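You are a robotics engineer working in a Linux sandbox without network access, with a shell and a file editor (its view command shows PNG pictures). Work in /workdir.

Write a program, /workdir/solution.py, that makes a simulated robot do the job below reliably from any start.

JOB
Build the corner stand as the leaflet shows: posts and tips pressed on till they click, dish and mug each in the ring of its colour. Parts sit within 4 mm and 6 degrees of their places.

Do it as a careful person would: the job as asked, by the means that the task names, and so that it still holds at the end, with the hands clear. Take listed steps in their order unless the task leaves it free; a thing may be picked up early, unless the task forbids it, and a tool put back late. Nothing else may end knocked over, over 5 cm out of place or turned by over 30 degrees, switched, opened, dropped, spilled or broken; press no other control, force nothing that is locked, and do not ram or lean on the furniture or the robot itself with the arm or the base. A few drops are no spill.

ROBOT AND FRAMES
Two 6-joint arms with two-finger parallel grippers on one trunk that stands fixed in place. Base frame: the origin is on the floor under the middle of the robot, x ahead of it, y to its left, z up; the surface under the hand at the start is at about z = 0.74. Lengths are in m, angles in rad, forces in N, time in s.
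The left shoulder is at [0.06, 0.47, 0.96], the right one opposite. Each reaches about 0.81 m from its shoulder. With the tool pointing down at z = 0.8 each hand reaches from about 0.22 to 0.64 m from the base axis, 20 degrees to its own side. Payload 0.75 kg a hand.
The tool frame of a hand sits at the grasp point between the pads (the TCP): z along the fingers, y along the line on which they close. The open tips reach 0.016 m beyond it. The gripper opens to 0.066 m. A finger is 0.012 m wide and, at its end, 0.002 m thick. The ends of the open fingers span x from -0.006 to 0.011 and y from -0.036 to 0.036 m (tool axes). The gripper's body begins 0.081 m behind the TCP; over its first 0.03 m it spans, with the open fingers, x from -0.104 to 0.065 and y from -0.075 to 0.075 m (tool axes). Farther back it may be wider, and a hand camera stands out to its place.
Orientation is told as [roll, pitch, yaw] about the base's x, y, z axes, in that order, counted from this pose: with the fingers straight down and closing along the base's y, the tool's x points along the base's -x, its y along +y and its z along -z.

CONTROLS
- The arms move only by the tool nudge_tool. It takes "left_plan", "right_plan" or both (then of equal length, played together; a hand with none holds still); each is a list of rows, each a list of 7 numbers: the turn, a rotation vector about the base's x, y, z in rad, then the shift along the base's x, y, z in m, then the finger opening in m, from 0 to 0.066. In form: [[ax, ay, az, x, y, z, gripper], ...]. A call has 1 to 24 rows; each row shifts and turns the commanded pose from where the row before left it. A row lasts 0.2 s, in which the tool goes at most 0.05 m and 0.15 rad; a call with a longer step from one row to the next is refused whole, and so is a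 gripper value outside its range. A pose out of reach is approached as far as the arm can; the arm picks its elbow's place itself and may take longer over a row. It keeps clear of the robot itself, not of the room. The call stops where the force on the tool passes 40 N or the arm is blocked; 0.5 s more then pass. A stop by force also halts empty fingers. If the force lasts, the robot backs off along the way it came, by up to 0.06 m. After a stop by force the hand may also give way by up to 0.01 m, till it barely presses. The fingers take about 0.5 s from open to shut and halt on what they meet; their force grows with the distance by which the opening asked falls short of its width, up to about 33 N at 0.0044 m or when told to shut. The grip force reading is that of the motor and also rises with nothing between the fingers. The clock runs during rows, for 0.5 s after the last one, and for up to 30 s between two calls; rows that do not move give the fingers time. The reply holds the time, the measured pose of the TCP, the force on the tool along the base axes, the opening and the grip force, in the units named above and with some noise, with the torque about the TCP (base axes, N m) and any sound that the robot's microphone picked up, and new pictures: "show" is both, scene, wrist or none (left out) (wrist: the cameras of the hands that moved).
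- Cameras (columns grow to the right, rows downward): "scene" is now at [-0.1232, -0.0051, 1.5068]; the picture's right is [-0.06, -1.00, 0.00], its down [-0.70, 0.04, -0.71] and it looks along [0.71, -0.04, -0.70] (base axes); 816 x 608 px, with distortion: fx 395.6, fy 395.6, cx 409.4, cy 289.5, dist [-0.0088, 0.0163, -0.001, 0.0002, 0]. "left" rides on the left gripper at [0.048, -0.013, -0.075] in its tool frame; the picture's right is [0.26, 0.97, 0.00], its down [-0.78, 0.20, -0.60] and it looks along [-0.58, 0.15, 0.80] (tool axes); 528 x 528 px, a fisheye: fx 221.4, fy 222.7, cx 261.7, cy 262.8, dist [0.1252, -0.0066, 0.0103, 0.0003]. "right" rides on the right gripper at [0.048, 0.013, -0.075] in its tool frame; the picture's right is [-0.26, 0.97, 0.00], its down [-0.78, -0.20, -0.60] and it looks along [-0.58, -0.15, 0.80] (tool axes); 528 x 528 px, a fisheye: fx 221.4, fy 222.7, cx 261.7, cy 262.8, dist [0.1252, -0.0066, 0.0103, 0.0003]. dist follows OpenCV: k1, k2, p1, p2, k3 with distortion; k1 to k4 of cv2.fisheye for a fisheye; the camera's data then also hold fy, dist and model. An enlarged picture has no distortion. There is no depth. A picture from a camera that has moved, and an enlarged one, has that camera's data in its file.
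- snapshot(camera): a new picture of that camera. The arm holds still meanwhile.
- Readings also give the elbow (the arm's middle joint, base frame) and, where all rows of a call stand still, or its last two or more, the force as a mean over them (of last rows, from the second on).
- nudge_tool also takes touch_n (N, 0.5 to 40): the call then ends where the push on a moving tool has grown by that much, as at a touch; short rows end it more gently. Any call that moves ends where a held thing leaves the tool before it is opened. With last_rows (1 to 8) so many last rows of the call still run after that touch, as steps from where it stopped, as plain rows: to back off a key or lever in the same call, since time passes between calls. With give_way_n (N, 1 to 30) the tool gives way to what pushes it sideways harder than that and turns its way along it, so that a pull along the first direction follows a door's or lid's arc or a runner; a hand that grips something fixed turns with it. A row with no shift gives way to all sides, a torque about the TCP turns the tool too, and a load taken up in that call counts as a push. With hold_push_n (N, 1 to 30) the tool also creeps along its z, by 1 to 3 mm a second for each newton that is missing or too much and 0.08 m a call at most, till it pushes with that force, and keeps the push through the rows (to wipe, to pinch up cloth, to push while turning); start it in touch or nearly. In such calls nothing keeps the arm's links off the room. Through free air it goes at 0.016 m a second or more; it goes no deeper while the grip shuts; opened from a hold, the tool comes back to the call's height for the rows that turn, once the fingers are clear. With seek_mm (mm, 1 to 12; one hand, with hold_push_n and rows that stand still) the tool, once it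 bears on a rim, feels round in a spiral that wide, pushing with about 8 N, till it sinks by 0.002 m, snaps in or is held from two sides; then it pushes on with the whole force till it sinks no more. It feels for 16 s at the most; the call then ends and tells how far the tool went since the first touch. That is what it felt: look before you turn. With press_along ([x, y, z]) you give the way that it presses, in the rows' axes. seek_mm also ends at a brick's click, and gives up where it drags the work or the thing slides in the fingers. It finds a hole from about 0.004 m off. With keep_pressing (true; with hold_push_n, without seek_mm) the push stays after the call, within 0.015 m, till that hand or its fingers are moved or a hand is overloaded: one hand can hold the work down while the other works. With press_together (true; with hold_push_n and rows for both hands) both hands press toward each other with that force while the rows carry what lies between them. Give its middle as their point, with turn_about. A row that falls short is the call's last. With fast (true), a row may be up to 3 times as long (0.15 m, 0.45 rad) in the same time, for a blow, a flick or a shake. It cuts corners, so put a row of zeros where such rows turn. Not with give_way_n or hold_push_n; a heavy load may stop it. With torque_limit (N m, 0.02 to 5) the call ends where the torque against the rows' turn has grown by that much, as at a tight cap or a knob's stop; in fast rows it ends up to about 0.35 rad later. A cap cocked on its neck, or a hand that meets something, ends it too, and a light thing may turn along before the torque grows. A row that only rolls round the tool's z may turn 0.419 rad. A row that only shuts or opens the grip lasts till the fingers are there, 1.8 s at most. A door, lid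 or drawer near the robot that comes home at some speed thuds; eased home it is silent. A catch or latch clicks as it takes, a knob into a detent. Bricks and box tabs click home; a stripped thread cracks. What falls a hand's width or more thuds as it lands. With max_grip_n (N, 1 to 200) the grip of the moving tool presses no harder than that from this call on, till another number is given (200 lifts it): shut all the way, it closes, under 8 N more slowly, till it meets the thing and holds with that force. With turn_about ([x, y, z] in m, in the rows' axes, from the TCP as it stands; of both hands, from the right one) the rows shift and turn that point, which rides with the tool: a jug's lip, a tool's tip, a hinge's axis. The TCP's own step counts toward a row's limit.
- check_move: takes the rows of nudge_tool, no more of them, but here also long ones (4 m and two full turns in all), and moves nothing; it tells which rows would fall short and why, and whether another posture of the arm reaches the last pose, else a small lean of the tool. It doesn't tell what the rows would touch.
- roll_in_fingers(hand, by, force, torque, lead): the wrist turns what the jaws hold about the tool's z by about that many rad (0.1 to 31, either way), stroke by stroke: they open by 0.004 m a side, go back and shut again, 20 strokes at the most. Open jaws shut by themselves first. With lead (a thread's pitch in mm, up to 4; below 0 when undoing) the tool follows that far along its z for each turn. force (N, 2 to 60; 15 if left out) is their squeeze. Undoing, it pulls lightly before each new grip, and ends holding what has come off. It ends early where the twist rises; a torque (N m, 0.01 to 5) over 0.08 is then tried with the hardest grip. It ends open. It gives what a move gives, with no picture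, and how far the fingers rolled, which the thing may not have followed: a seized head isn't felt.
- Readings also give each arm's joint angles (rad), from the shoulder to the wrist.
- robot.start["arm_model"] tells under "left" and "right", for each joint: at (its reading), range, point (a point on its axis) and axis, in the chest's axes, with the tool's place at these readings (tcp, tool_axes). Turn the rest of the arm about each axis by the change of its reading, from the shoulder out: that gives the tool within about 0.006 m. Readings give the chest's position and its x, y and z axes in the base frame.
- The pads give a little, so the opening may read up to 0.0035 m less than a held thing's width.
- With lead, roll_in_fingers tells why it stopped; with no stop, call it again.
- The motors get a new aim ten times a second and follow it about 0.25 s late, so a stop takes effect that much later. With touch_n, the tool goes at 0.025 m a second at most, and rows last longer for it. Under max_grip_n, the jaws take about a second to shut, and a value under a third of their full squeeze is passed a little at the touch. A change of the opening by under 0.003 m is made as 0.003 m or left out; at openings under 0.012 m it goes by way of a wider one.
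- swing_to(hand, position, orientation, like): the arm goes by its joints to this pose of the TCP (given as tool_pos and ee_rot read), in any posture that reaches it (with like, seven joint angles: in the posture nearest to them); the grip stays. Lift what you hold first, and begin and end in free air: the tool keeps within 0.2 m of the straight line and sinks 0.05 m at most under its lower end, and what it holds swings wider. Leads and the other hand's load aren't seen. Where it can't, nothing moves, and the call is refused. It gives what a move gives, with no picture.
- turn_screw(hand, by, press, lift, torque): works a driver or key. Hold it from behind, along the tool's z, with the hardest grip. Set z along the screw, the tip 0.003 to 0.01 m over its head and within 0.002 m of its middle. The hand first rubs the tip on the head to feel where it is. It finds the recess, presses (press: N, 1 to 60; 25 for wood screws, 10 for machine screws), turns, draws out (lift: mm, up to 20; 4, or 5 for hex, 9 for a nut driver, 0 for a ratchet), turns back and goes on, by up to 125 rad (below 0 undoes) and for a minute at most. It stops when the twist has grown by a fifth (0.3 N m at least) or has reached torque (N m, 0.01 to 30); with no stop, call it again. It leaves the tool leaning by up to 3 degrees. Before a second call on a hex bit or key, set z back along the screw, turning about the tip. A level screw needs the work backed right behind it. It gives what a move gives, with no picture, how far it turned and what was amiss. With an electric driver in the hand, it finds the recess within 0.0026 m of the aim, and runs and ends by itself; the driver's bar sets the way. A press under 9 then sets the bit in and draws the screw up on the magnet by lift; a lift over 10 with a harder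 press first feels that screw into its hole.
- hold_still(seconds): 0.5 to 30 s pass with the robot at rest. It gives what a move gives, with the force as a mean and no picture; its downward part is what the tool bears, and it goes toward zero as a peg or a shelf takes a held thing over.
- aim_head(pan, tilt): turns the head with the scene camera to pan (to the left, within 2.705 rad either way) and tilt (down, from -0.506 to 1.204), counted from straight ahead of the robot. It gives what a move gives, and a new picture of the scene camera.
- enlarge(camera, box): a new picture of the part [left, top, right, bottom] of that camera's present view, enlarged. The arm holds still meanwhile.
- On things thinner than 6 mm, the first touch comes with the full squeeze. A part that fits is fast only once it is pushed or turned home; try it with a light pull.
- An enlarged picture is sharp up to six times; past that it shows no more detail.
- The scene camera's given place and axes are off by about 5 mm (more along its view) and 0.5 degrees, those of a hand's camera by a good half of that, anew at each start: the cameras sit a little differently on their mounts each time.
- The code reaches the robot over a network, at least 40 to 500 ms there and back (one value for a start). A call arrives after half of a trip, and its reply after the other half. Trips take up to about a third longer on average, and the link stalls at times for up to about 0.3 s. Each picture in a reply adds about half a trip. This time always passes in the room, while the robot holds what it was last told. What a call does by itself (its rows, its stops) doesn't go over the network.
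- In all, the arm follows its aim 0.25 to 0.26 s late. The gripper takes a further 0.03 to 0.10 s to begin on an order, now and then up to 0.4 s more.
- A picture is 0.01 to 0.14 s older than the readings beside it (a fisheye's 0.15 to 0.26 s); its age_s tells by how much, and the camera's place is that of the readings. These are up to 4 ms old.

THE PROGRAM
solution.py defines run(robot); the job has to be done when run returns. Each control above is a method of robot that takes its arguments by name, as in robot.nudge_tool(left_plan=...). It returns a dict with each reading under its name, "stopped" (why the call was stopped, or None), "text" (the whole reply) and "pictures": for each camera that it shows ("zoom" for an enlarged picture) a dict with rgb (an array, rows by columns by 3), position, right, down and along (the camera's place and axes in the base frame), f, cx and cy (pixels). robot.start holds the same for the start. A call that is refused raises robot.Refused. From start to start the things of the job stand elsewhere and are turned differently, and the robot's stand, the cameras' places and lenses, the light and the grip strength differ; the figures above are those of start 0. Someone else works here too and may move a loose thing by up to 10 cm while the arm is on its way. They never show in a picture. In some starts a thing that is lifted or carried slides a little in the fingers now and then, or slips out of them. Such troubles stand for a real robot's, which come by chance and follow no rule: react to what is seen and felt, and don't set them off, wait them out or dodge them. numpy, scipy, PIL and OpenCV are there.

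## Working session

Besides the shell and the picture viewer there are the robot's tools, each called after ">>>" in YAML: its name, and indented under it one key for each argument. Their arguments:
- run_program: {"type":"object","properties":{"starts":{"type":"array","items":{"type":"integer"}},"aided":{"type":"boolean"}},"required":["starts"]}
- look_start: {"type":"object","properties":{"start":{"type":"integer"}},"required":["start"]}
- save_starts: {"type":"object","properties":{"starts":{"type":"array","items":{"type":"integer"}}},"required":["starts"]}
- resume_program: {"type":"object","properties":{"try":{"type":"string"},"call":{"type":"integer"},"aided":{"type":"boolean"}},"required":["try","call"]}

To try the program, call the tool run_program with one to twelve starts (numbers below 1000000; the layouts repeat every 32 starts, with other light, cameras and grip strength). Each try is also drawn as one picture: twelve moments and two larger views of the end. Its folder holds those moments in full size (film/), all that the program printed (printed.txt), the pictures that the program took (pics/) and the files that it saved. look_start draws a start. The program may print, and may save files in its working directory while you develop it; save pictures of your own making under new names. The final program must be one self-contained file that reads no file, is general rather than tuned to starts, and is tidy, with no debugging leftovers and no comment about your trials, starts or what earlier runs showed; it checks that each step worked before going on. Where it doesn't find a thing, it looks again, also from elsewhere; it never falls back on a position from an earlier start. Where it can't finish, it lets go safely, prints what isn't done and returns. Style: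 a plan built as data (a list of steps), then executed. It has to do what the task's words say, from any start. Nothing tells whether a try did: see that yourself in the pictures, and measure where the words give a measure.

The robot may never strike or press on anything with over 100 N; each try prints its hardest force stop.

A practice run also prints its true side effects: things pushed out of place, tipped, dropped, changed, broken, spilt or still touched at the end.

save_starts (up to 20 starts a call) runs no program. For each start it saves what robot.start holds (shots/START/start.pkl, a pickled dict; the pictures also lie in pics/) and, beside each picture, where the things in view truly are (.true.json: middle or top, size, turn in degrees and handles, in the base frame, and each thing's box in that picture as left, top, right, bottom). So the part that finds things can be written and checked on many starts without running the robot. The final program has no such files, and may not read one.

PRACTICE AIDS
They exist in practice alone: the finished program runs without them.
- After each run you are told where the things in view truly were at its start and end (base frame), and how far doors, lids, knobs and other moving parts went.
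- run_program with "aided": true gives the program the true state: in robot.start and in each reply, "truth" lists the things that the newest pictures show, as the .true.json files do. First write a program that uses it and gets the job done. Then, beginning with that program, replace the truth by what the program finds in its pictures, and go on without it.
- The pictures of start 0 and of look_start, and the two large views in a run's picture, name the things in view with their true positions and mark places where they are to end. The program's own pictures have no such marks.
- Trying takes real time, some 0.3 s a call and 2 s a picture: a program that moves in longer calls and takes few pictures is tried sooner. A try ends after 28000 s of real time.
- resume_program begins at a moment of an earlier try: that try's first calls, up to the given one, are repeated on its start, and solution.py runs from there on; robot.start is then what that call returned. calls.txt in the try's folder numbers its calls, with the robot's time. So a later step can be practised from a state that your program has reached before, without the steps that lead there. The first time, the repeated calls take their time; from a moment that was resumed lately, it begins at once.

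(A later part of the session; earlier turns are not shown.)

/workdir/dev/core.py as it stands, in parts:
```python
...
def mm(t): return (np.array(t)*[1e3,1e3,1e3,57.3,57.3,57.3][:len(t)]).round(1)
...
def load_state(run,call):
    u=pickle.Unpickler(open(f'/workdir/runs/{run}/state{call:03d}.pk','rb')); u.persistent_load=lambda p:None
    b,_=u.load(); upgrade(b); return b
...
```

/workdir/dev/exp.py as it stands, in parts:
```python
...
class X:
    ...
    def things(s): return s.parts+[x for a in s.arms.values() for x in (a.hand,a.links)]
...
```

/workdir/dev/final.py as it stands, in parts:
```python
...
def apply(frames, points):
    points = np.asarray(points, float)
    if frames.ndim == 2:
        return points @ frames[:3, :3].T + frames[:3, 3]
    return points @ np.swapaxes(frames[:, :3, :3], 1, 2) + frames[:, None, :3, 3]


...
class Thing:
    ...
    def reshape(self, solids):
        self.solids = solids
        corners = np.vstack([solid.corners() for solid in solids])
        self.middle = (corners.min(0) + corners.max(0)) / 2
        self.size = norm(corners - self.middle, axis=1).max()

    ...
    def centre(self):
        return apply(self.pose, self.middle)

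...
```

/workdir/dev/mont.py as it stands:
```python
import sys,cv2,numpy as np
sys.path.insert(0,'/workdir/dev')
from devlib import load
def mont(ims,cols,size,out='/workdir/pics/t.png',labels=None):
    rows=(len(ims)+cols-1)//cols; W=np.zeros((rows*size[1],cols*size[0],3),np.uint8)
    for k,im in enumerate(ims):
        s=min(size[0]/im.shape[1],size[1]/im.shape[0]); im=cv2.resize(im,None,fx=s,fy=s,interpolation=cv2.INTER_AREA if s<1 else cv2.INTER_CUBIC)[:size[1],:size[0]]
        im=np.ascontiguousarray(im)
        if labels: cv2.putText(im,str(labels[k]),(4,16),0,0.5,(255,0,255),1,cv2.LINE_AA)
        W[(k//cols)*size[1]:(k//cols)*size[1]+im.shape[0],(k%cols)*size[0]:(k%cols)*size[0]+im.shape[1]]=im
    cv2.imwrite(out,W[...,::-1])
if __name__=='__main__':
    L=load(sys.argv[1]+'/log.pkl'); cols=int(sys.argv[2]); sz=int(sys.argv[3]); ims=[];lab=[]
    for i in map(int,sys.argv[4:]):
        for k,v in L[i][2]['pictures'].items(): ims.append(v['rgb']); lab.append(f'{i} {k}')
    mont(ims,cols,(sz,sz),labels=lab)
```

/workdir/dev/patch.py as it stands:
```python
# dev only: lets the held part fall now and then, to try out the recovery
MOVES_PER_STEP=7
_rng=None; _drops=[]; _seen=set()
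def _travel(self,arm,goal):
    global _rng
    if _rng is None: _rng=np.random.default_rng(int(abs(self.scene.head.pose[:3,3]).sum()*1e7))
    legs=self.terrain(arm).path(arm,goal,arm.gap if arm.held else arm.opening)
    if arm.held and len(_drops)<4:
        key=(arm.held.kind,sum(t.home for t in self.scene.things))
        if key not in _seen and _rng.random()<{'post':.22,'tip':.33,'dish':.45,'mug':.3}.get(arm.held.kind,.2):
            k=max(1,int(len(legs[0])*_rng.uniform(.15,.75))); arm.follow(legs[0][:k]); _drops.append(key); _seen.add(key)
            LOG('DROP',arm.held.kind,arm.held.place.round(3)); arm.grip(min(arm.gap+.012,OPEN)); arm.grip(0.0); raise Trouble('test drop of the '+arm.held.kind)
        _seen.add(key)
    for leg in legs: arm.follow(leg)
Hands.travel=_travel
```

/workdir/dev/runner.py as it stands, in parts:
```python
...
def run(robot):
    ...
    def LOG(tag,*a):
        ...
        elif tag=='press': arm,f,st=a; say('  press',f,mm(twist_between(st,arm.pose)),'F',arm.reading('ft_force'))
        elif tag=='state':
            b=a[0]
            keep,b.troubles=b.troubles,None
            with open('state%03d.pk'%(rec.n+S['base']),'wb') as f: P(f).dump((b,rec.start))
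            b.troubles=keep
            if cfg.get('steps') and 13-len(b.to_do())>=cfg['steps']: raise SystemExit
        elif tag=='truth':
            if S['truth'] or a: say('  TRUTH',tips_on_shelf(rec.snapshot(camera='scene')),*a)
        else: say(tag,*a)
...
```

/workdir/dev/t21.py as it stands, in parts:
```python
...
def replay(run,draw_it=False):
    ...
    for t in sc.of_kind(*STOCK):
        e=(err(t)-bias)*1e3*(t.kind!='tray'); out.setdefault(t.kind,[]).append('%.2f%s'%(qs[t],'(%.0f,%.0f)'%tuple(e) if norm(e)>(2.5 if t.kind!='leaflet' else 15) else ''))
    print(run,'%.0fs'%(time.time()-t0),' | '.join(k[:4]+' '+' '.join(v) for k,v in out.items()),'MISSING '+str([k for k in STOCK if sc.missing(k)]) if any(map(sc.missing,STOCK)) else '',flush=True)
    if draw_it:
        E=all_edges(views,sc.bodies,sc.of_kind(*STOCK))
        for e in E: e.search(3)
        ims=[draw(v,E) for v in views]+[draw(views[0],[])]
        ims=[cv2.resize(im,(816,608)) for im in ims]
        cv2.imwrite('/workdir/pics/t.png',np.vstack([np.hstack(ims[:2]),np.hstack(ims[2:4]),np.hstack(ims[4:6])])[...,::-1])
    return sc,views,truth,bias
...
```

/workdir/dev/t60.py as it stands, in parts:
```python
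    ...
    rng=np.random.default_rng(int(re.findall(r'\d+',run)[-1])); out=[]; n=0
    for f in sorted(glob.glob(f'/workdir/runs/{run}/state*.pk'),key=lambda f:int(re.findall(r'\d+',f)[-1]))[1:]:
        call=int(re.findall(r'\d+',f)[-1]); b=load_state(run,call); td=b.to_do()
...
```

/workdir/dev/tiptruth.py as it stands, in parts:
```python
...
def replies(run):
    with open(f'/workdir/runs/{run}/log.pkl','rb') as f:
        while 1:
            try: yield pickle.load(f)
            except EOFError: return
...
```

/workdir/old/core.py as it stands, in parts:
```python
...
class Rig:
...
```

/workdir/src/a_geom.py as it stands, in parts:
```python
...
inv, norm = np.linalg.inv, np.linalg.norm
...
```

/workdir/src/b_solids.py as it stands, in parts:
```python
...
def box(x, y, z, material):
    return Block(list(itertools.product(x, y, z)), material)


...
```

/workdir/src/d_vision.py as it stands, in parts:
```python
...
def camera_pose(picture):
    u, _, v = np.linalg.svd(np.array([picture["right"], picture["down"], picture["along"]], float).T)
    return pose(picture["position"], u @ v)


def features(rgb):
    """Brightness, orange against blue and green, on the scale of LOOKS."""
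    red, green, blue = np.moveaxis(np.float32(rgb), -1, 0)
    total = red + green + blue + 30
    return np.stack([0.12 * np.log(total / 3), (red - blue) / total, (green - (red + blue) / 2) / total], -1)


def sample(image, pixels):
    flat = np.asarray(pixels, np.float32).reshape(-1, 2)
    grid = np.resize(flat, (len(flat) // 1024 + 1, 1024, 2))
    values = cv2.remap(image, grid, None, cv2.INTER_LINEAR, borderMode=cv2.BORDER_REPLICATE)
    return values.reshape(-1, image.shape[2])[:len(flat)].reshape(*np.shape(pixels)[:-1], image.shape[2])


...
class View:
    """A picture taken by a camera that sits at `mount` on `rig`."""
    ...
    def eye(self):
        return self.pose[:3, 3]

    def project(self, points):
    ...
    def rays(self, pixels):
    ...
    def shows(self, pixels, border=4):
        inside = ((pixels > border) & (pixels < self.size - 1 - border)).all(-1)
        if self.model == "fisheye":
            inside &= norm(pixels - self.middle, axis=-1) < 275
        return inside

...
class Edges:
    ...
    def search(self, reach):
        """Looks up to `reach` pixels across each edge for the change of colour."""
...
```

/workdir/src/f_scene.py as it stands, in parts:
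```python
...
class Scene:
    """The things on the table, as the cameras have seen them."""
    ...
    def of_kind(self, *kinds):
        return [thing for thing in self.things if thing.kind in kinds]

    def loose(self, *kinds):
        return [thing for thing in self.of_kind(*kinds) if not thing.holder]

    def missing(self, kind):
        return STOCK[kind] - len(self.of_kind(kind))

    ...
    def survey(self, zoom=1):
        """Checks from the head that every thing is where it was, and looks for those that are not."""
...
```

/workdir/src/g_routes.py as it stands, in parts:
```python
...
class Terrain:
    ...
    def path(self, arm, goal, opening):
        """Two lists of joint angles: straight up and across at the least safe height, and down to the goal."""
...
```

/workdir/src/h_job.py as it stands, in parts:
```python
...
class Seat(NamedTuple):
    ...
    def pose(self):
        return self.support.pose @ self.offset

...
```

```bash
cd /workdir; cat dev/tiptruth.py | head -30; cat dev/core.py | head -80; grep -n "class Rec" -A32 dev/devlib.py
```

```text
import sys; sys.path.insert(0,'/workdir/dev')
from core import *
def replies(run):
    with open(f'/workdir/runs/{run}/log.pkl','rb') as f:
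        while 1:
            try: yield pickle.load(f)
            except EOFError: return
def tips_on_shelf(r):
    sh=[t for t in r.get('truth') or [] if t['name']=='mug shelf']
    if not sh or not r.get('pictures'): return None
    c=np.array(sh[0]['centre']); S=flat_pose(c[0],c[1],c[2]-.013,np.radians(sh[0]['yaw']-90))@pose((-.07,-.07,0)); out=[]
    for t in r['truth']:
        if t['name']=='post tip' and t['centre'][2]>0.95:
            c=apply(inv(S),t['centre']); k=min(range(3),key=lambda k:norm(c[:2]-PEGS[k]))
            out.append((k,mm(np.r_[c[:2]-PEGS[k],c[2]-STUD_FOOT-.011]).tolist(),t['tilt']))
    return sorted(out)
if __name__=='__main__':
    a,b=int(sys.argv[2]),int(sys.argv[3]); last=None
    for i,(n,kw,r) in enumerate(replies(sys.argv[1])):
        out=tips_on_shelf(r)
        if a<=i<=b and out and out!=last: print(i,out); last=out; T=r['truth']
    print([t for t in T if t['name'] in('post tip','mug shelf')][:2])
import glob,pickle,json,os,sys
sys.path.insert(0,'/workdir/dev')
_S=os.environ.get('SRC','src')
for _f in sorted(_S+'/'+f for f in os.listdir('/workdir/'+_S) if f.endswith('.py')):
    exec(compile(open('/workdir/'+_f).read(),_f,'exec'))
from devlib import load, Rec
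def LOG(*a): pass
def support(e,tol=1.5): return int((e.found&(abs(e.errors())<tol)).sum())
Edges.support=support
from mont import mont
np.set_printoptions(precision=4, suppress=True, linewidth=170)
def flat_pose(x,y,z,yaw=0.): return pose((x,y,z))@about(Z,yaw)
def mm(t): return (np.array(t)*[1e3,1e3,1e3,57.3,57.3,57.3][:len(t)]).round(1)
def truth_things(ts):
    out=[Thing('table',flat_pose(0,0,0.74))]
    for t in ts:
        n=t['name']; c=np.array(t['centre']); z=c[2]-t['size'][2]/2; yaw=np.radians(t['yaw']-90)
        k={'marble stand base':'base','bamboo post':'post','post tip':'tip','round soap dish':'dish','tooth mug':'mug','black shelf tray':'tray','black post tray':'tray'}.get(n,'tray' if 'tray' in n else n)
        if 'leaflet' in n: out.append(Thing('leaflet',flat_pose(c[0],c[1],0.74,np.radians(t['yaw']+90))@pose((-0.0965,0,0)))); continue
        if k not in SHAPES: continue
        if t['tilt']==0: z=t['foot_top_z'][0]
        P=flat_pose(c[0],c[1],z,yaw)
        if k in('base','soap shelf','mug shelf'): P=P@pose((-0.07,-0.07,0))
        if t['tilt']>80 and k=='tip': P=flat_pose(c[0],c[1],0.74,np.pi/2)@lying('tip',1)[0]
        out.append(Thing(k,P))
    return out
def draw(view,edges,scale=1):
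    im=view.rgb.astype(np.uint8).copy(); im=cv2.resize(im,None,fx=scale,fy=scale,interpolation=cv2.INTER_CUBIC) if scale!=1 else im
    for e in edges:
        if e.view is not view or not len(e.local): continue
        px=view.project(apply(e.thing.pose,e.local)); ok=e.found&(abs(e.errors())<1.5)
        for p,o in zip(px,ok):
            q=((p+0.5)*scale-0.5)*16
            cv2.circle(im,(int(q[0]),int(q[1])),18,(0,255,255) if o else (255,0,0),-1,cv2.LINE_AA,4)
    return im
def shapes_for(g):
    keep=dict(G); G.update(g); S=make_shapes(); G.update(keep); return S
def calibrate(groups, keys, rounds=6, G=None):
    """groups: list of (views, things, subjects, priors)"""
    from scipy.spatial import cKDTree
    G=dict(G or globals()['G'])
    def setshapes(G):
        S=shapes_for(G)
        for _,things,_,_ in groups:
            for t in things:
                if t.kind in S: t.reshape(S[t.kind])
        return S
    for rd in range(rounds):
        setshapes(G); reach=[8,6,4,3,3,3,3,3,3,3][rd]
        H=np.eye(len(keys))/0.003**2; g=np.zeros(len(keys)); tot=[0,0,0]
        SS=[shapes_for({**G,k:G[k]+2e-5}) for k in keys]
        for views,things,subjects,priors in groups:
            fit(views,things,subjects,priors,(reach,reach)); free=list(priors); E=all_edges(views,things,subjects)
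            for e in E: e.search(reach)
            Js=[];Jg=[];w=[];er=[]
            for e in E:
                eye=apply(inv(e.thing.pose),e.view.eye); sp=max(5/e.view.scale_at(e.thing.centre),0.0006)
                base=e.view.project(apply(e.thing.pose,e.local)); cols=[]
                for S in SS:
                    P=np.vstack([p for s in S[e.thing.kind] for p,_ in s.edges(eye,sp)])
                    d,i=cKDTree(P).query(e.local); c=((e.view.project(apply(e.thing.pose,P[i]))-base)*e.normals).sum(1)/2e-5
                    cols.append(np.where(d<1e-4,c,0))
                Jg.append(np.array(cols).T); Js.append(e.slopes(free)); r=e.errors(); er.append(r); w.append(e.found/(1+(r/(0.4*reach))**2)**2)
                tot[0]+=len(r); tot[1]+=e.support(); tot[2]+=(np.minimum(abs(r),1.5)*e.found).sum()
            Js,Jg,w,er=np.vstack(Js),np.vstack(Jg),np.concatenate(w),np.concatenate(er)
            A=Js.T@(w[:,None]*Js)+block_diag(*[inv(priors[b]) for b in free]); B=Js.T@(w[:,None]*Jg); Ai=inv(A)
            H+=Jg.T@(w[:,None]*Jg)-B.T@Ai@B; g+=Jg.T@(w*er)-B.T@Ai@(Js.T@(w*er))
        st=np.linalg.solve(H,g)
        for k,s in zip(keys,st): G[k]+=s
        print(rd,tot[0],tot[1],'mean err %.3f'%(tot[2]/tot[0]))
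    setshapes(G)
    print(' '.join('%s=%.2f(%.2f)'%(k,G[k]*1e3,s*1e3) for k,s in zip(keys,np.sqrt(np.diag(inv(H))))))
    return G
def upgrade(b):
    b.scene.__dict__.setdefault('witness',None); b.scene.__dict__.setdefault('floors',[('table','tray'),FLAT])
    for t in b.scene.things: t.reshape(SHAPES[t.kind]); t.__dict__.setdefault('home',bool(t.holder and not t.in_hand))
def load_state(run,call):
    u=pickle.Unpickler(open(f'/workdir/runs/{run}/state{call:03d}.pk','rb')); u.persistent_load=lambda p:None
    b,_=u.load(); upgrade(b); return b
def load_look(path):
77:class Rec:
78-    """wraps the robot and logs calls + replies (pictures as png bytes)"""
79-    def __init__(s, robot, name='log.pkl'):
80-        s._r=robot; s.start=robot.start; s.Refused=robot.Refused; s._f=open(name,'wb'); s.n=0
81-        s._put('start',{},robot.start)
82-    def _put(s,name,kw,r):
83-        import cv2
84-        r=dict(r); r['pictures']={k:{**v,'rgb':cv2.imencode('.jpg',v['rgb'],[1,97])[1]} for k,v in r.get('pictures',{}).items()}
85-        pickle.dump((name,kw,r),s._f); s._f.flush()
86-    def __getattr__(s,name):
87-        def call(**kw):
88-            r=getattr(s._r,name)(**kw); s.n+=1; s._put(name,kw,r); return r
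89-        return call
90-def load(path):
91-    import cv2
92-    out=[]
93-    with open(path,'rb') as f:
94-        while True:
95-            try: n,kw,r=pickle.load(f)
96-            except EOFError: break
97-            for v in r['pictures'].values(): v['rgb']=cv2.imdecode(v['rgb'],1)
98-            out.append((n,kw,r))
99-    return out
100-def corners(t):
101-    c=np.array(t['centre']); s=np.array(t['size'])/2
102-    g=np.array([[a,b,d] for a in(-1,1) for b in(-1,1) for d in(-1,1)])*s
103-    return c+g@rz(np.radians(t['yaw'])).T
104-def box_pnp(cam, things, shape):
105-    from scipy.optimize import least_squares
106-    ts=[t for t in things if 'box' in t and t['tilt']==0 and 'tray' not in t['name'] and min(t['box'][:2])>0 and t['box'][2]<shape[1]-1 and t['box'][3]<shape[0]-1]
107-    if len(ts)<3: return None
108-    C=np.array([corners(t) for t in ts]); B=np.array([t['box'] for t in ts],float)
109-    def res(x):
```

```bash
cd /workdir; cat src/c_shapes.py; cat src/b_solids.py | sed -n 1,190p
```

```text
# ----------------------------------------------------------------------------
# The things of the job. A thing's origin lies in its underside: on the axis of
# a round one, and at the square corner of the base and the shelves.
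# ----------------------------------------------------------------------------

TABLE_TOP = 0.74
SLAB_TOP, POST_RISE, SHELF_FLOOR, STUD_FOOT, WALL = 0.020, 0.085, 0.014, 0.017, 0.003
PEGS = [(0.014, 0.014), (0.014, 0.1235), (0.1235, 0.014)]
RING = (0.064, 0.064)


def quadrant(inset):
    """The outline of the base and the shelves, moved inward by inset."""
    points = np.vstack([(0, 0), 0.1403 * about(Z, np.linspace(0, np.pi / 2, 13))[:, :2, X]])
    after = unit(np.roll(points, -1, 0) - points)[:, ::-1] * [-1, 1]
    before = np.roll(after, 1, 0)
    return points + inset * (after + before) / (1 + (after * before).sum(1, keepdims=True))


def oblong(inset):
    """The outline of a tray, moved inward by inset."""
    corners = np.array([(1, 1), (-1, 1), (-1, -1), (1, -1)]) * (0.159, 0.083)
    angles = np.add.outer(np.arange(4), (0, 0.5, 1)).ravel() * np.pi / 2
    return np.repeat(corners, 3, 0) + (0.012 - inset) * about(Z, angles)[:, :2, X]


def slab(material, outline, sections, hollow=None):
    """A block through an outline at several (inset, height)."""
    loops = [level(outline(inset), z)[np.r_[0:len(outline(0)), 0]] for inset, z in sections]
    return Block(np.vstack(loops), material, loops, hollow)


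def turned(material, profile, centre=(0.0, 0.0)):
    return Lathe([(r, z, material) for r, z in profile], centre)


def cup(colour, outer, inner, height):
    return Lathe([(0, 0.002, None), (outer, 0.002, colour), (outer, height, colour), (inner, height, colour),
                  (inner, 0.005, f"{colour} inside"), (0, 0.005, f"{colour} inside")])


def shelf(colour, outer, inner, stud_radius, stud_top):
    hollow = slab("white", quadrant, [(WALL, SHELF_FLOOR), (WALL, 0.07)])
    ring = [(outer, SHELF_FLOOR), (outer, 0.0193), (inner, 0.0193), (inner, SHELF_FLOOR)]
    stud = [(0, 0), (0.01, 0), (0.01, STUD_FOOT), (stud_radius, STUD_FOOT), (stud_radius, stud_top), (0, stud_top)]
    return [slab("white", quadrant, [(0, 0.0105), (0, 0.0257)], hollow), turned(colour, ring, RING),
            *[turned("white", stud, peg) for peg in PEGS]]


SHEET = np.array([(0.142, 0.21, 0.265), (0, 0.21, 0.003), (0, -0.21, 0.003), (0.142, -0.21, 0.265)])
SHAPES = {
    "table": [box((-0.2, 0.6), (-0.65, 0.65), (-0.03, 0), "table")],  # from midway between the trays
    "tray": [slab("tray", oblong, [(0.006, 0), (0, 0.005), (0, 0.007), (0.0045, 0.011)],
                  hollow=slab("tray", oblong, [(0.007, 0.005), (0.007, 0.06)]))],
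    "tray pin": [turned("tray", [(0.005, 0), (0.005, 0.009), (0, 0.009)])],
    "leaflet": [Block(np.vstack([SHEET, SHEET + (0.0002, 0, 0)]), "paper", [SHEET])],
    "base": [slab("marble", quadrant, [(0, 0.003), (0, 0.0194)]),
             *[turned("steel", [(0.005, 0.0194), (0.005, 0.032), (0, 0.032)], peg) for peg in PEGS]],
    "soap shelf": shelf("blue", 0.0334, 0.0302, 0.005, 0.029),
    "mug shelf": shelf("green", 0.0294, 0.0262, 0.004, 0.026),
    "post": [Lathe([(0, 0, None), (0.009, 0, "steel"), (0.009, 0.0123, "steel"), (0.009, POST_RISE, "bamboo"),
                    (0.004, POST_RISE, "end grain"), (0.004, 0.0925, "mirrored bamboo"),
                    (0.0025, 0.094, "steel"), (0, 0.094, "steel")])],
    "tip": [Lathe([(0, 0, None), (0.0045, 0, "hole"), (0.009, 0, "end grain"), (0.009, 0.007, "bamboo"),
                   (0.0099, 0.014, "bamboo"), (0.0079, 0.0194, "bamboo"), (0, 0.022, "end grain")])],
    "dish": [cup("blue", 0.028, 0.025, 0.0232)],
    "mug": [cup("green", 0.0237, 0.0208, 0.0747)]}
STOCK = {"tray": 2, "leaflet": 1, "soap shelf": 1, "mug shelf": 1, "base": 1, "post": 6, "mug": 1, "dish": 1, "tip": 3}
ROUND = ("post", "tip", "dish", "mug")
FLAT = ("base", "soap shelf", "mug shelf")
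PARTS = FLAT + ROUND
LYING_RADIUS = {"post": 0.009, "tip": 0.0095, "mug": 0.024}


def upright(kind, count):
    """Poses of a thing that stands with its middle over the origin, turned all round."""
    return all_round(count) @ pose(-Thing(kind, pose()).middle * (1, 1, 0))


def lying(kind, count):
    """Poses of a round thing that lies with its middle over the origin, turned all round."""
    return raised(all_round(count) @ about(Y, np.pi / 2) @ pose(-Thing(kind, pose()).middle), LYING_RADIUS[kind])


# ----------------------------------------------------------------------------
# The robot's own shape
# ----------------------------------------------------------------------------

# Sections through a finger in the tool's frame: its extent in x, its extent outward from the gap, and z.
FINGER = [((-0.0015, 0.0082), (0.0005, 0.0023), 0.0155), ((-0.0138, 0.0156), (0.0037, 0.017), -0.02),
          ((-0.029, 0.029), (0.006, 0.028), -0.05), ((-0.029, 0.029), (0.007, 0.029), -0.08)]
FINGER_BACK = np.array([0.003, 0.006, 0.003])  # a point on the flat outer side of a shut finger
HAND_BULGE = np.array([(-0.115, 0, -0.147)])  # the corner of the hand that stands out farthest
WRIST_TO_TRUNK, BODY_FRONT = 0.195, 0.16  # the least distance of a wrist from the trunk's axis, and x of the bulge


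def finger_sections(side, gap):
    return [np.array([(x, side * (gap / 2 + y), z) for x in xs for y in ys]) for xs, ys, z in FINGER]


def fingertips(gap, material):
    return [Block(np.vstack([end, root]), material, [np.array([root[3], end[3], end[2], end[0], root[0]])])
            for end, root, *_ in (finger_sections(side, gap) for side in (-1, 1))]


def hand_solids(side, gap):
    camera = -0.013 * side
    return [*fingertips(gap, "robot"),
            *[Block(np.vstack(finger_sections(finger, gap)[1:]), "robot") for finger in (-1, 1)],
            box((-0.02, 0.02), (-0.076, 0.076), (-0.108, -0.079), "robot"),
            box((-0.035, 0.035), (-0.038, 0.038), (-0.23, -0.09), "robot"),
            box((-0.115, -0.035), (-0.024, 0.024), (-0.147, -0.098), "robot"),
            box((0.044, 0.064), (camera - 0.01, camera + 0.01), (-0.092, -0.072), "robot")]


def limb_solids(joints):
    return [Block(np.vstack([a + 0.028 * CUBE, b + 0.028 * CUBE]), "robot") for a, b in zip(joints, joints[1:])]


# ----------------------------------------------------------------------------
# Solids: they cast rays, give their edges and tell how near a point is
# ----------------------------------------------------------------------------

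# How each material looks: brightness (steel has none of its own), orange against blue, green.
LOOKS = {
    "table": (0.62, 0.18, 0.03), "tray": (0.52, 0.0, 0.0), "marble": (0.63, 0.02, 0.0),
    "white": (0.65, 0.01, 0.0), "bamboo": (0.57, 0.32, 0.02), "end grain": (0.6, 0.25, 0.02),
    "steel": (np.nan, 0.02, 0.0), "mirrored bamboo": (0.51, 0.26, 0.02), "hole": (0.45, 0.0, 0.0),
    "blue": (0.58, -0.33, -0.02), "green": (0.55, 0.02, 0.26),
    "robot": (0.42, 0.0, 0.0), "finger": (0.45, 0.04, 0.0), "paper": (0.63, 0.04, 0.01), "room": (0.60, 0.04, 0.0),
    "table or tray": (0.57, 0.09, 0.015), "blue inside": (0.52, -0.34, -0.02), "green inside": (0.46, 0.02, 0.24)}
MATERIAL = {name: number for number, name in enumerate(LOOKS)}
LOOK = np.array(list(LOOKS.values()))
WOODEN = np.isin(list(LOOKS), ("table", "bamboo", "end grain"))
# Materials whose look varies, and the only ones against which their edges can be relied on.
FICKLE = {"robot": (), "room": ("blue", "green"), "steel": ("bamboo", "end grain", "mirrored bamboo")}


class Lathe:
    """A body of revolution about an upright axis; the profile lists (radius, height, material)."""

    def __init__(self, profile, centre=(0.0, 0.0)):
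        self.centre = np.array([*centre, 0.0])
        self.r, self.z = np.array([p[:2] for p in profile], float).T
        self.materials = [MATERIAL[p[2]] for p in profile[1:]]

    def bands(self):
        return zip(self.r[:-1], self.z[:-1], self.r[1:], self.z[1:], self.materials)

    def corners(self):
        reach = self.r.max()
        return self.centre + list(itertools.product((-reach, reach), (-reach, reach),
                                                    (self.z.min(), self.z.max())))

    def cast(self, eye, rays):
        ex, ey, ez = eye - self.centre
        dx, dy, dz = rays.T
        depth, seen = np.full(len(rays), np.inf), np.zeros(len(rays), int)
        for r0, z0, r1, z1, material in self.bands():
            with np.errstate(all="ignore"):
                if z0 == z1:
                    t = (z0 - ez) / dz
                    r = np.hypot(ex + t * dx, ey + t * dy)
                    hits = [(t, (r - r0) * (r - r1) <= 0)]
                else:
                    slope = (r1 - r0) / (z1 - z0)
                    r = r0 + slope * (ez - z0)
                    a = dx * dx + dy * dy - (slope * dz) ** 2
                    b = ex * dx + ey * dy - r * slope * dz
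                    root = np.sqrt(b * b - a * (ex * ex + ey * ey - r * r))
                    hits = [(t, (ez + t * dz - z0) * (ez + t * dz - z1) <= 0)
                            for t in ((-b - root) / a, (-b + root) / a)]
                for t, within in hits:
                    nearer = within & (t > 0) & (t < depth)
                    depth[nearer], seen[nearer] = t[nearer], material
        return depth, seen

    def edges(self, eye, spacing):
        """Points and directions along the rings and along the outline as seen from eye."""
        for r, z in set(zip(self.r, self.z)):
            if r > 0:
                angle = np.linspace(0, 2 * np.pi, max(12, int(2 * np.pi * r / spacing)), False)
                out = np.stack([np.cos(angle), np.sin(angle), 0 * angle], -1)
                yield self.centre + r * out + z * UP, np.cross(UP, out)
        ex, ey, ez = eye - self.centre
        for r0, z0, r1, z1, _ in self.bands():
            if z0 == z1:
                continue
            slope = (r1 - r0) / (z1 - z0)
            cosine = (r0 + slope * (ez - z0)) / max(np.hypot(ex, ey), 1e-9)
            count = round(np.hypot(r1 - r0, z1 - z0) / spacing)
            if abs(cosine) < 1 and count:
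                share = ((np.arange(count) + 0.5) / count)[:, None]
                for side in (-1, 1):
                    angle = np.arctan2(ey, ex) + side * np.arccos(cosine)
                    out = np.array([np.cos(angle), np.sin(angle), 0.0])
                    a, b = r0 * out + z0 * UP, r1 * out + z1 * UP
                    yield self.centre + a + share * (b - a), np.tile(unit(b - a), (count, 1))


class Block:
    """The convex hull of some points; a hollow is a second block cut out of it from above."""

    def __init__(self, points, material, outlines=(), hollow=None):
        self.points = np.array(points, float)
        self.planes = np.unique(ConvexHull(self.points).equations.round(7), axis=0)
        self.material, self.outlines, self.hollow = MATERIAL[material], outlines, hollow

    def corners(self):
        return self.points

    def crossing(self, eye, rays):
        """Where the rays enter and leave the hull."""
        height = self.planes[:, :3] @ eye + self.planes[:, 3]
        rate = rays @ self.planes[:, :3].T
        t = -height / np.where(rate == 0, 1e-12, rate)
        return np.where(rate < 0, t, -np.inf).max(1), np.where(rate >= 0, t, np.inf).min(1)

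    def cast(self, eye, rays):
        enter, leave = self.crossing(eye, rays)
        if self.hollow:
            start, end = self.hollow.crossing(eye, rays)
            enter = np.where((start <= enter) & (enter < end), end, enter)
        return np.where((0 < enter) & (enter < leave), enter, np.inf), np.full(len(rays), self.material)

    def edges(self, eye, spacing):
        for line in self.outlines:
            for a, b in zip(line[:-1], line[1:]):
                count = max(1, round(norm(b - a) / spacing))
                share = ((np.arange(count) + 0.5) / count)[:, None]
                yield a + share * (b - a), np.tile(unit(b - a), (count, 1))


def box(x, y, z, material):
    return Block(list(itertools.product(x, y, z)), material)


def level(outline, z):
    return np.c_[outline, np.full(len(outline), z)]


class Thing:
    """A rigid body with a pose; it moves with its holder: a hand, or the part that it has been put on."""

    def __init__(self, kind, frame, solids=None):
        self.kind, self.pose, self.holder = kind, frame, None
        self.fast = self.home = False  # whether it has clicked, and whether it is known to sit as it should
        self.reshape(solids or SHAPES[kind])

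    def reshape(self, solids):
        self.solids = solids
        corners = np.vstack([solid.corners() for solid in solids])
        self.middle = (corners.min(0) + corners.max(0)) / 2
        self.size = norm(corners - self.middle, axis=1).max()

    @property
    def place(self):
        return self.pose[:3, 3]

    @property
    def centre(self):
        return apply(self.pose, self.middle)

    @property
    def in_hand(self):
        return self.holder is not None and self.holder.kind == "hand"

    @property
    def lies(self):
        return abs(self.pose[2, 2]) < 0.5

    @property
    def corners(self):
        return apply(self.pose, np.vstack([solid.corners() for solid in self.solids]))

    @property
    def root(self):
        return self.holder.root if self.holder else self

    def moves_with(self, body):
        return body is self or (self.holder is not None and self.holder.moves_with(body))


def cast(things, eye, rays):
    """For each ray: how far it goes, the material it meets and the index of that thing."""
    depth = np.full(len(rays), np.inf)
    material, owner = np.full(len(rays), MATERIAL["room"]), np.full(len(rays), -1)
    for index, thing in enumerate(things):
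        offset = thing.centre - eye
        near = np.flatnonzero(offset @ offset - np.maximum(rays @ offset, 0) ** 2 < thing.size ** 2)
        if not len(near):
            continue
        local_eye, local_rays = apply(inv(thing.pose), eye), rays[near] @ thing.pose[:3, :3]
        for solid in thing.solids:
            t, seen = solid.cast(local_eye, local_rays)
            nearer = t < depth[near]
            which = near[nearer]
            depth[which], material[which], owner[which] = t[nearer], seen[nearer], index
    return depth, material, owner


def heights(things, spots):
    """For each spot on the table: how high the things over it reach, and the index of the topmost one."""
    eye = np.array([0.5, 0.0, 1000.0])
    rays = unit(level(spots, TABLE_TOP) - eye)
    depth, _, owner = cast(things, eye, rays)
    return np.maximum(eye[2] + rays[:, 2] * depth, TABLE_TOP), owner
```

```bash
cd /workdir; cat > dev/t61.py <<'E'
"""difference pictures between the first survey and a later one: t61.py RUN call [scale]"""
import sys; sys.path.insert(0,'/workdir/dev')
from tiptruth import *
R=list(replies(sys.argv[1])); c=int(sys.argv[2])
def survey_at(c):
    i=next(i for i in range(c,len(R)) if R[i][0]=='snapshot' and R[i][1]['camera']=='scene')
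    out=[i]
    while R[out[-1]+1][0]=='enlarge' and len(out)<5: out.append(out[-1]+1)
    return out
def V(i):
    p=dict(list(R[i][2]['pictures'].values())[0]); p['rgb']=cv2.imdecode(p['rgb'],1); return View(p,Rig(camera_pose(p)))
first=[i for i in range(30) if R[i][0]=='snapshot' and R[i][1]['camera']=='scene']
a=survey_at(first[-1]); b=survey_at(c); print(a,b,[R[i][1].get('box') for i in a],[R[i][1].get('box') for i in b])
rows=[]
for i,j in list(zip(a,b))[1:]:
    A,B=V(i),V(j); g=np.mgrid[0:B.size[1],0:B.size[0]][::-1].reshape(2,-1).T.astype(float)
    px=A.project(B.eye+B.rays(g)); W=sample(A.rgb,px).reshape(B.rgb.shape)
    fa,fb=(cv2.GaussianBlur(features(x),(0,0),1.2) for x in (W,B.rgb)); d=fb-fa
    D=np.clip(128+d*[2500,1500,1500],0,255).astype(np.uint8)
    rows.append(np.vstack([B.rgb,D])); print(B.rgb.shape,np.median(d,axis=(0,1)),np.median(abs(d),axis=(0,1)))
im=np.hstack(rows); s=1580/im.shape[1]; cv2.imwrite('/workdir/pics/t.png',cv2.resize(im,None,fx=s,fy=s,interpolation=cv2.INTER_AREA)[...,::-1])
E
python3 dev/t61.py 048_start4011 404
```

```text
[17, 18, 19, 20, 21] [412, 413, 414, 415, 416] [None, [485, 213, 762, 419], [357, 208, 624, 407], [227, 203, 485, 395], [117, 194, 375, 387]] [None, [486, 212, 763, 418], [358, 207, 624, 406], [228, 202, 486, 394], [118, 194, 376, 386]]
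(606, 816, 3) [ 0.0001 -0.0002  0.    ] [0.0004 0.0014 0.0008]
(606, 816, 3) [ 0.      0.     -0.0001] [0.0011 0.0025 0.0011]
(606, 816, 3) [-0.0001  0.0003 -0.0002] [0.0006 0.0021 0.0011]
(606, 816, 3) [-0.  0. -0.] [0.0003 0.0012 0.0007]
```

View /workdir/pics/t.png

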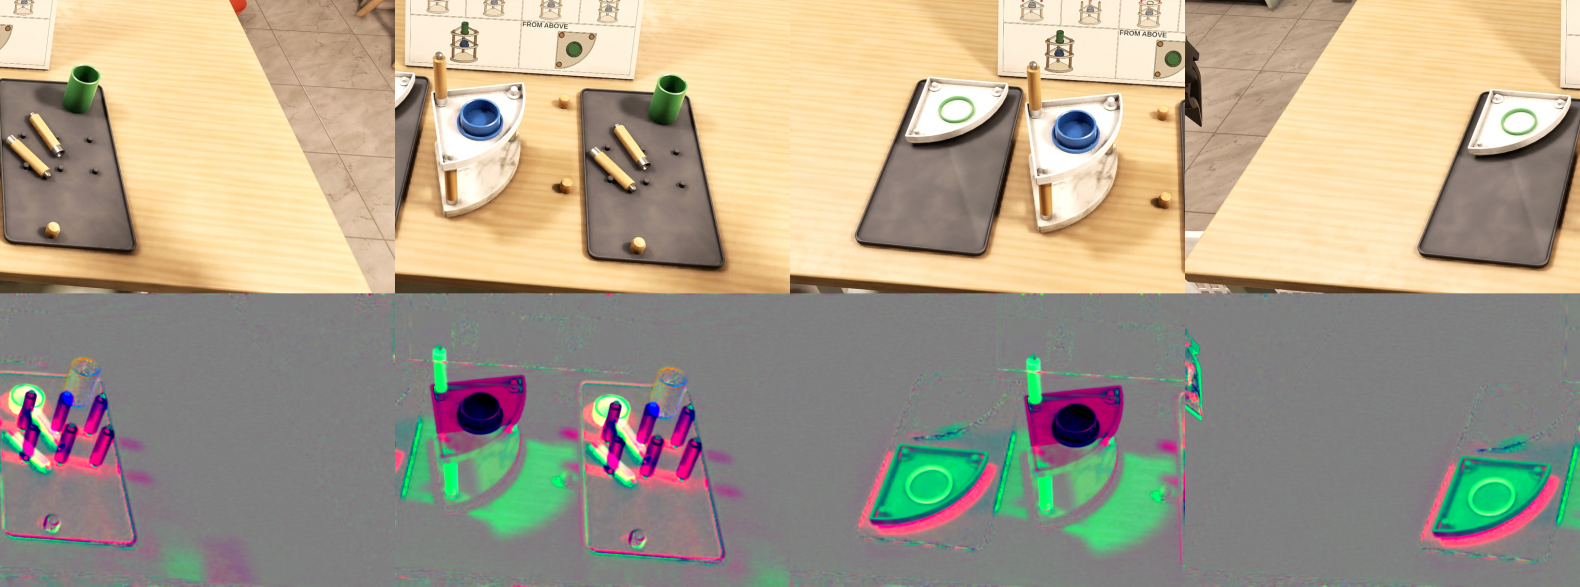

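```bash
cd /workdir; sed -n 60,100p dev/runner.py; ls runs/048_start4011/state* | tr '\n' ' '; python3 - <<'E'
import sys; sys.path.insert(0,'/workdir/dev')
from tiptruth import *
R=list(replies('048_start4011'))
for i in (412,413,414):
    p=list(R[i][2]['pictures'].values())[0]; print(R[i][1],{k:v for k,v in p.items() if k!='rgb'})
print(R[413][2]['truth'][5])
E
grep -v LAG runs/048_start4011/dev.log | grep -E "DROP|found|recheck" | sed -n 16,24p | cut -c1-150
```

```text
            keep,b.troubles=b.troubles,None
            with open('state%03d.pk'%(rec.n+S['base']),'wb') as f: P(f).dump((b,rec.start))
            b.troubles=keep
            if cfg.get('steps') and 13-len(b.to_do())>=cfg['steps']: raise SystemExit
        elif tag=='truth':
            if S['truth'] or a: say('  TRUTH',tips_on_shelf(rec.snapshot(camera='scene')),*a)
        else: say(tag,*a)
    core.LOG=LOG; core.print=lambda *a:(say('PRINT',*a),print(*a))
    if cfg.get('patch'): exec(open('/workdir/dev/patch.py').read(),core.__dict__)
    try:
        if robot.start.get('time')==0: core.run(rec)
        else:
            def when(run,call): return next(float(l.split()[1]) for l in open(glob.glob('/workdir/runs/%s*/calls.txt'%run)[0]) if l.split()[0]==str(call))
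            cfg['resume']=min(cfg['resume'],key=lambda c:abs(when(c[0],c[-1])-robot.start['time'])); S['base']=cfg['resume'][1]; say('resumed',cfg['resume'])
            u=pickle.Unpickler(open(glob.glob('/workdir/runs/%s/state%03d.pk'%tuple(cfg['resume'][:2]))[0],'rb')); u.persistent_load=lambda p:rec
            b,rec.start=u.load(); upgrade(b); S['base']=cfg['resume'][-1]; cfg['rec']=rec; cfg['now']=robot.start; b.troubles=(Trouble,rec.Refused); (core.experiment(b,cfg) if cfg.get('experiment') else b.build())
    except SystemExit: pass
    except Exception:
        say(traceback.format_exc()); print('CRASH',traceback.format_exc()[-300:])
    say('end')
runs/048_start4011/state000.pk runs/048_start4011/state095.pk runs/048_start4011/state123.pk runs/048_start4011/state176.pk runs/048_start4011/state227.pk runs/048_start4011/state269.pk runs/048_start4011/state299.pk runs/048_start4011/state337.pk runs/048_start4011/state391.pk runs/048_start4011/state416.pk runs/048_start4011/state445.pk runs/048_start4011/state470.pk runs/048_start4011/state487.pk runs/048_start4011/state505.pk runs/048_start4011/state527.pk {'camera': 'scene'} {'position': array([-0.1257,  0.0075,  1.503 ]), 'right': array([ 0.0925, -0.9957,  0.    ]), 'down': array([-0.7339, -0.0682, -0.6758]), 'along': array([ 0.6729,  0.0625, -0.7371]), 'f': 412.2, 'cx': 409.4, 'cy': 289.5, 'fy': 412.2, 'dist': array([-0.0088,  0.0163, -0.001 ,  0.0002,  0.    ]), 'model': 'radial', 'age_s': 0.024}
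{'camera': 'scene', 'box': [486, 212, 763, 418]} {'position': array([-0.1257,  0.0075,  1.503 ]), 'right': array([ 0.0925, -0.9957,  0.    ]), 'down': array([-0.7339, -0.0682, -0.6758]), 'along': array([ 0.6729,  0.0625, -0.7371]), 'f': 1209.7, 'cx': -222.0, 'cy': 227.4, 'age_s': 0.044}
{'camera': 'scene', 'box': [358, 207, 624, 406]} {'position': array([-0.1257,  0.0075,  1.503 ]), 'right': array([ 0.0925, -0.9957,  0.    ]), 'down': array([-0.7339, -0.0682, -0.6758]), 'along': array([ 0.6729,  0.0625, -0.7371]), 'f': 1252.4, 'cx': 159.7, 'cy': 250.6, 'age_s': 0.025}
{'name': 'bamboo post', 'centre': [0.478, -0.161, 0.754], 'size': [0.018, 0.018, 0.094], 'yaw': -51.0, 'tilt': 90, 'foot_top_z': [0.742, 0.766]}
 16  203 found tip 0.81 [ 0.627 -0.084  0.751] axis [ 0. -0.  1.] [ 1.3  2.3 -0. ]
 16  203 found tip 0.75 [ 0.346 -0.184  0.756] axis [-0.  0.  1.] [ 0.1  1.4 -0. ]
110  422 DROP post [ 0.529 -0.131  0.804]
286  921 DROP dish [ 0.584 -0.161  0.921]
299  974 found post 0.53 [ 0.67  -0.159  0.751] axis [-0.  1.  0.] [185.4  11.   -3.1]
299  977 found dish 0.91 [ 0.581 -0.158  0.758] axis [0. 0. 1.] [-0.9  3.8 -0.5]
403 1274 DROP post [ 0.466 -0.202  0.925]
416 1293 found post 0.22 [0.521 0.141 0.787] axis [-0. -0.  1.] [ 20.8  32.2 -20. ]
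416 1317 found post 0.40 [ 0.668 -0.05   0.753] axis [-0.  1.  0.] [143.4 -53.3 -53.6]
```

```bash
cd /workdir; cat > dev/replay.py <<'E'
"""offline replay of a head survey from a run's recorded pictures"""
import sys,re,time; sys.path.insert(0,'/workdir/dev')
import core
from tiptruth import *
NAMES={'marble stand base':'base','bamboo post':'post','post tip':'tip','round soap dish':'dish','tooth mug':'mug'}
def pic(r):
    p=dict(list(r['pictures'].values())[0]); p['rgb']=cv2.imdecode(p['rgb'],1); return p
class Fake:
    Refused=KeyError
    def __init__(s,R,first):
        s.start=dict(R[0][2]); s.start['pictures']={k:{**v,'rgb':cv2.imdecode(v['rgb'],1)} for k,v in s.start['pictures'].items()}
        s.pics=[pic(R[first][2])]; s.truth=R[first][2].get('truth'); i=first+1; s.calls=0
        while i<len(R) and R[i][0]=='enlarge' and R[i][1]['camera']=='scene': s.pics.append(pic(R[i][2])); i+=1
        s.end=i; s.views=[View(p,Rig(np.eye(4))) for p in s.pics]
    def snapshot(s,camera): return {'pictures':{'scene':s.pics[0]}}
    def enlarge(s,camera,box):
        s.calls+=1
        a,b=s.views[0].rays(np.array([box[:2],box[2:]],float)); a,b=a[:2]/a[2],b[:2]/b[2]
        f=816/(b[0]-a[0]); h=int(round((b[1]-a[1])*f)); p={**{k:s.pics[0][k] for k in('position','right','down','along')},'f':f,'cx':-a[0]*f,'cy':-a[1]*f,'rgb':np.zeros((h,816,3),np.uint8)}
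        for q in s.pics[1:]:
            if abs(q['f']/f-1)<.02 and abs(q['cx']-p['cx'])<25 and abs(q['cy']-p['cy'])<25: return {'pictures':{'zoom':q}}
        v=View(p,Rig(np.eye(4))); rays=v.rays(np.mgrid[0:h,0:816][::-1].reshape(2,-1).T.astype(float)); out=p['rgb'].reshape(-1,3)
        for w in sorted(s.views,key=lambda w:w.focal[0]):
            px=w.project(rays); ok=w.shows(px,0)
            if ok.any(): out[ok]=sample(w.rgb,px[ok])
        return {'pictures':{'zoom':p}}
def survey_calls(R): return [i for i in range(len(R)-1) if R[i][0]=='snapshot' and R[i][1]['camera']=='scene' and R[i+1][0]=='enlarge']
def states(run): return sorted(int(re.search(r'state(\d+)',f).group(1)) for f in glob.glob(f'/workdir/runs/{run}/state*.pk'))
def nearest(truth,t):
    c=[u for u in truth if NAMES.get(u['name'],u['name'])==t.kind]
    if not c: return None,None
    mid=apply(t.pose,{'base':(.07,.07,.016),'soap shelf':(.07,.07,.0145),'mug shelf':(.07,.07,.013),'dish':(0,0,.0115),'mug':(0,0,.037)}.get(t.kind,t.middle))
    u=min(c,key=lambda u:norm(u['centre']-mid)); return mid-u['centre'],u
def case(run,call):
    """the builder as it was before the first survey after a call, knowing only what is still truly in place"""
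    R=list(replies(run)); S=survey_calls(R); first=next(i for i in S if i>call); fake=Fake(R,first)
    after=next(c for c in states(run) if c>=fake.end-1); b=load_state(run,after); old=load_state(run,max(c for c in states(run) if c<call))
    sc=b.scene; sc.robot=fake
    for a in b.arms: a.robot=fake
    for t in sc.loose(*PARTS):
        if t.kind=='base': continue
        e,u=nearest(fake.truth,t)
        if (e is not None and norm(e)>.008) or not any(o.kind==t.kind and norm(o.centre-t.centre)<.004 for o in old.scene.things): sc.things.remove(t)
    early=Fake(R,max(i for i in S if i<40)); b0=load_state(run,states(run)[1])
    return b,fake,early,b0
def report(sc,fake):
    for t in sc.of_kind(*PARTS):
        e,u=nearest(fake.truth,t)
        if t not in fake.known: print('   NEW',t.kind,t.centre.round(3),'axis',t.pose[:3,2].round(2),'holder',t.holder and t.holder.kind,'err',None if e is None else mm(e),u and (u['tilt'],u['yaw']))
    print('   missing',{k:sc.missing(k) for k in STOCK if sc.missing(k)})
E
cat > dev/t62.py <<'E'
from replay import *
b,fake,early,b0=case(sys.argv[1],int(sys.argv[2])); sc=b.scene; fake.known=list(sc.things)
print({k:sc.missing(k) for k in STOCK if sc.missing(k)})
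def LOG(tag,*a):
    if tag=='found': print(tag,a[0],'%.2f'%a[1],a[2].centre.round(3),np.round(a[4][:8],2))
core.LOG=LOG
g0=Scene.guesses
def g(s,*a):
    r=g0(s,*a); print('guesses',[(t.centre.round(3).tolist(),mm(nearest(fake.truth,t)[0]).tolist()) for t in r]); return r
Scene.guesses=g
sc.survey(); report(sc,fake)
E
cd dev; python3 t62.py 048_start4011 404 | cut -c1-900
```

```text
{'post': 2}
guesses [([0.459, -0.111, 0.787], [-19.4, 49.7, 33.0]), ([0.429, -0.11, 0.787], [-49.0, 50.6, 33.0]), ([0.481, -0.112, 0.787], [3.0, 49.1, 33.0]), ([0.543, 0.145, 0.787], [43.0, 36.4, -20.0]), ([0.52, 0.142, 0.787], [20.0, 32.6, -20.0]), ([0.572, 0.157, 0.787], [72.2, 48.1, -20.0]), ([0.458, 0.159, 0.787], [-42.3, 50.0, -20.0]), ([0.537, -0.111, 0.787], [58.8, 49.7, 33.0])]
guesses []
found post 0.22 [0.527 0.141 0.787] [0.22 0.19 0.1  0.09 0.06 0.03 0.03 0.02]
guesses [([0.672, -0.156, 0.749], [140.3, 36.2, -5.0]), ([0.671, -0.182, 0.749], [138.9, 10.5, -5.0]), ([0.672, -0.151, 0.749], [139.8, 41.5, -5.0]), ([0.67, -0.13, 0.749], [138.1, 62.3, -5.0]), ([0.673, -0.124, 0.749], [141.5, 67.6, -5.0]), ([0.498, -0.112, 0.749], [20.2, 48.5, -5.0]), ([0.55, 0.146, 0.749], [49.5, 37.3, -58.0]), ([0.671, -0.182, 0.749], [138.9, 10.5, -5.0]), ([0.604, -0.112, 0.749], [71.5, 79.7, -5.0]), ([0.596, 0.162, 0.749], [96.0, 53.3, -58.0]), ([0.576, 0.153, 0.749], [76.1, 43.6, -58.0]), ([0.484, -0.112, 0.749], [5.8, 49.0, -5.0]), ([0.522, -0.112, 0.749], [43.7, 48.6, -5.0])]
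guesses []
found post 0.40 [0.576 0.147 0.749] [0.4  0.39 0.25 0.22 0.21 0.19 0.19 0.08]
found post 0.25 [ 0.675 -0.131  0.752] [0.25 0.22 0.21 0.19 0.   0.  ]
   NEW post [0.576 0.147 0.749] axis [ 0.99  0.12 -0.03] holder None err [ 75.9  38.4 -58.4] (0, -120.0)
   missing {'post': 1}
```

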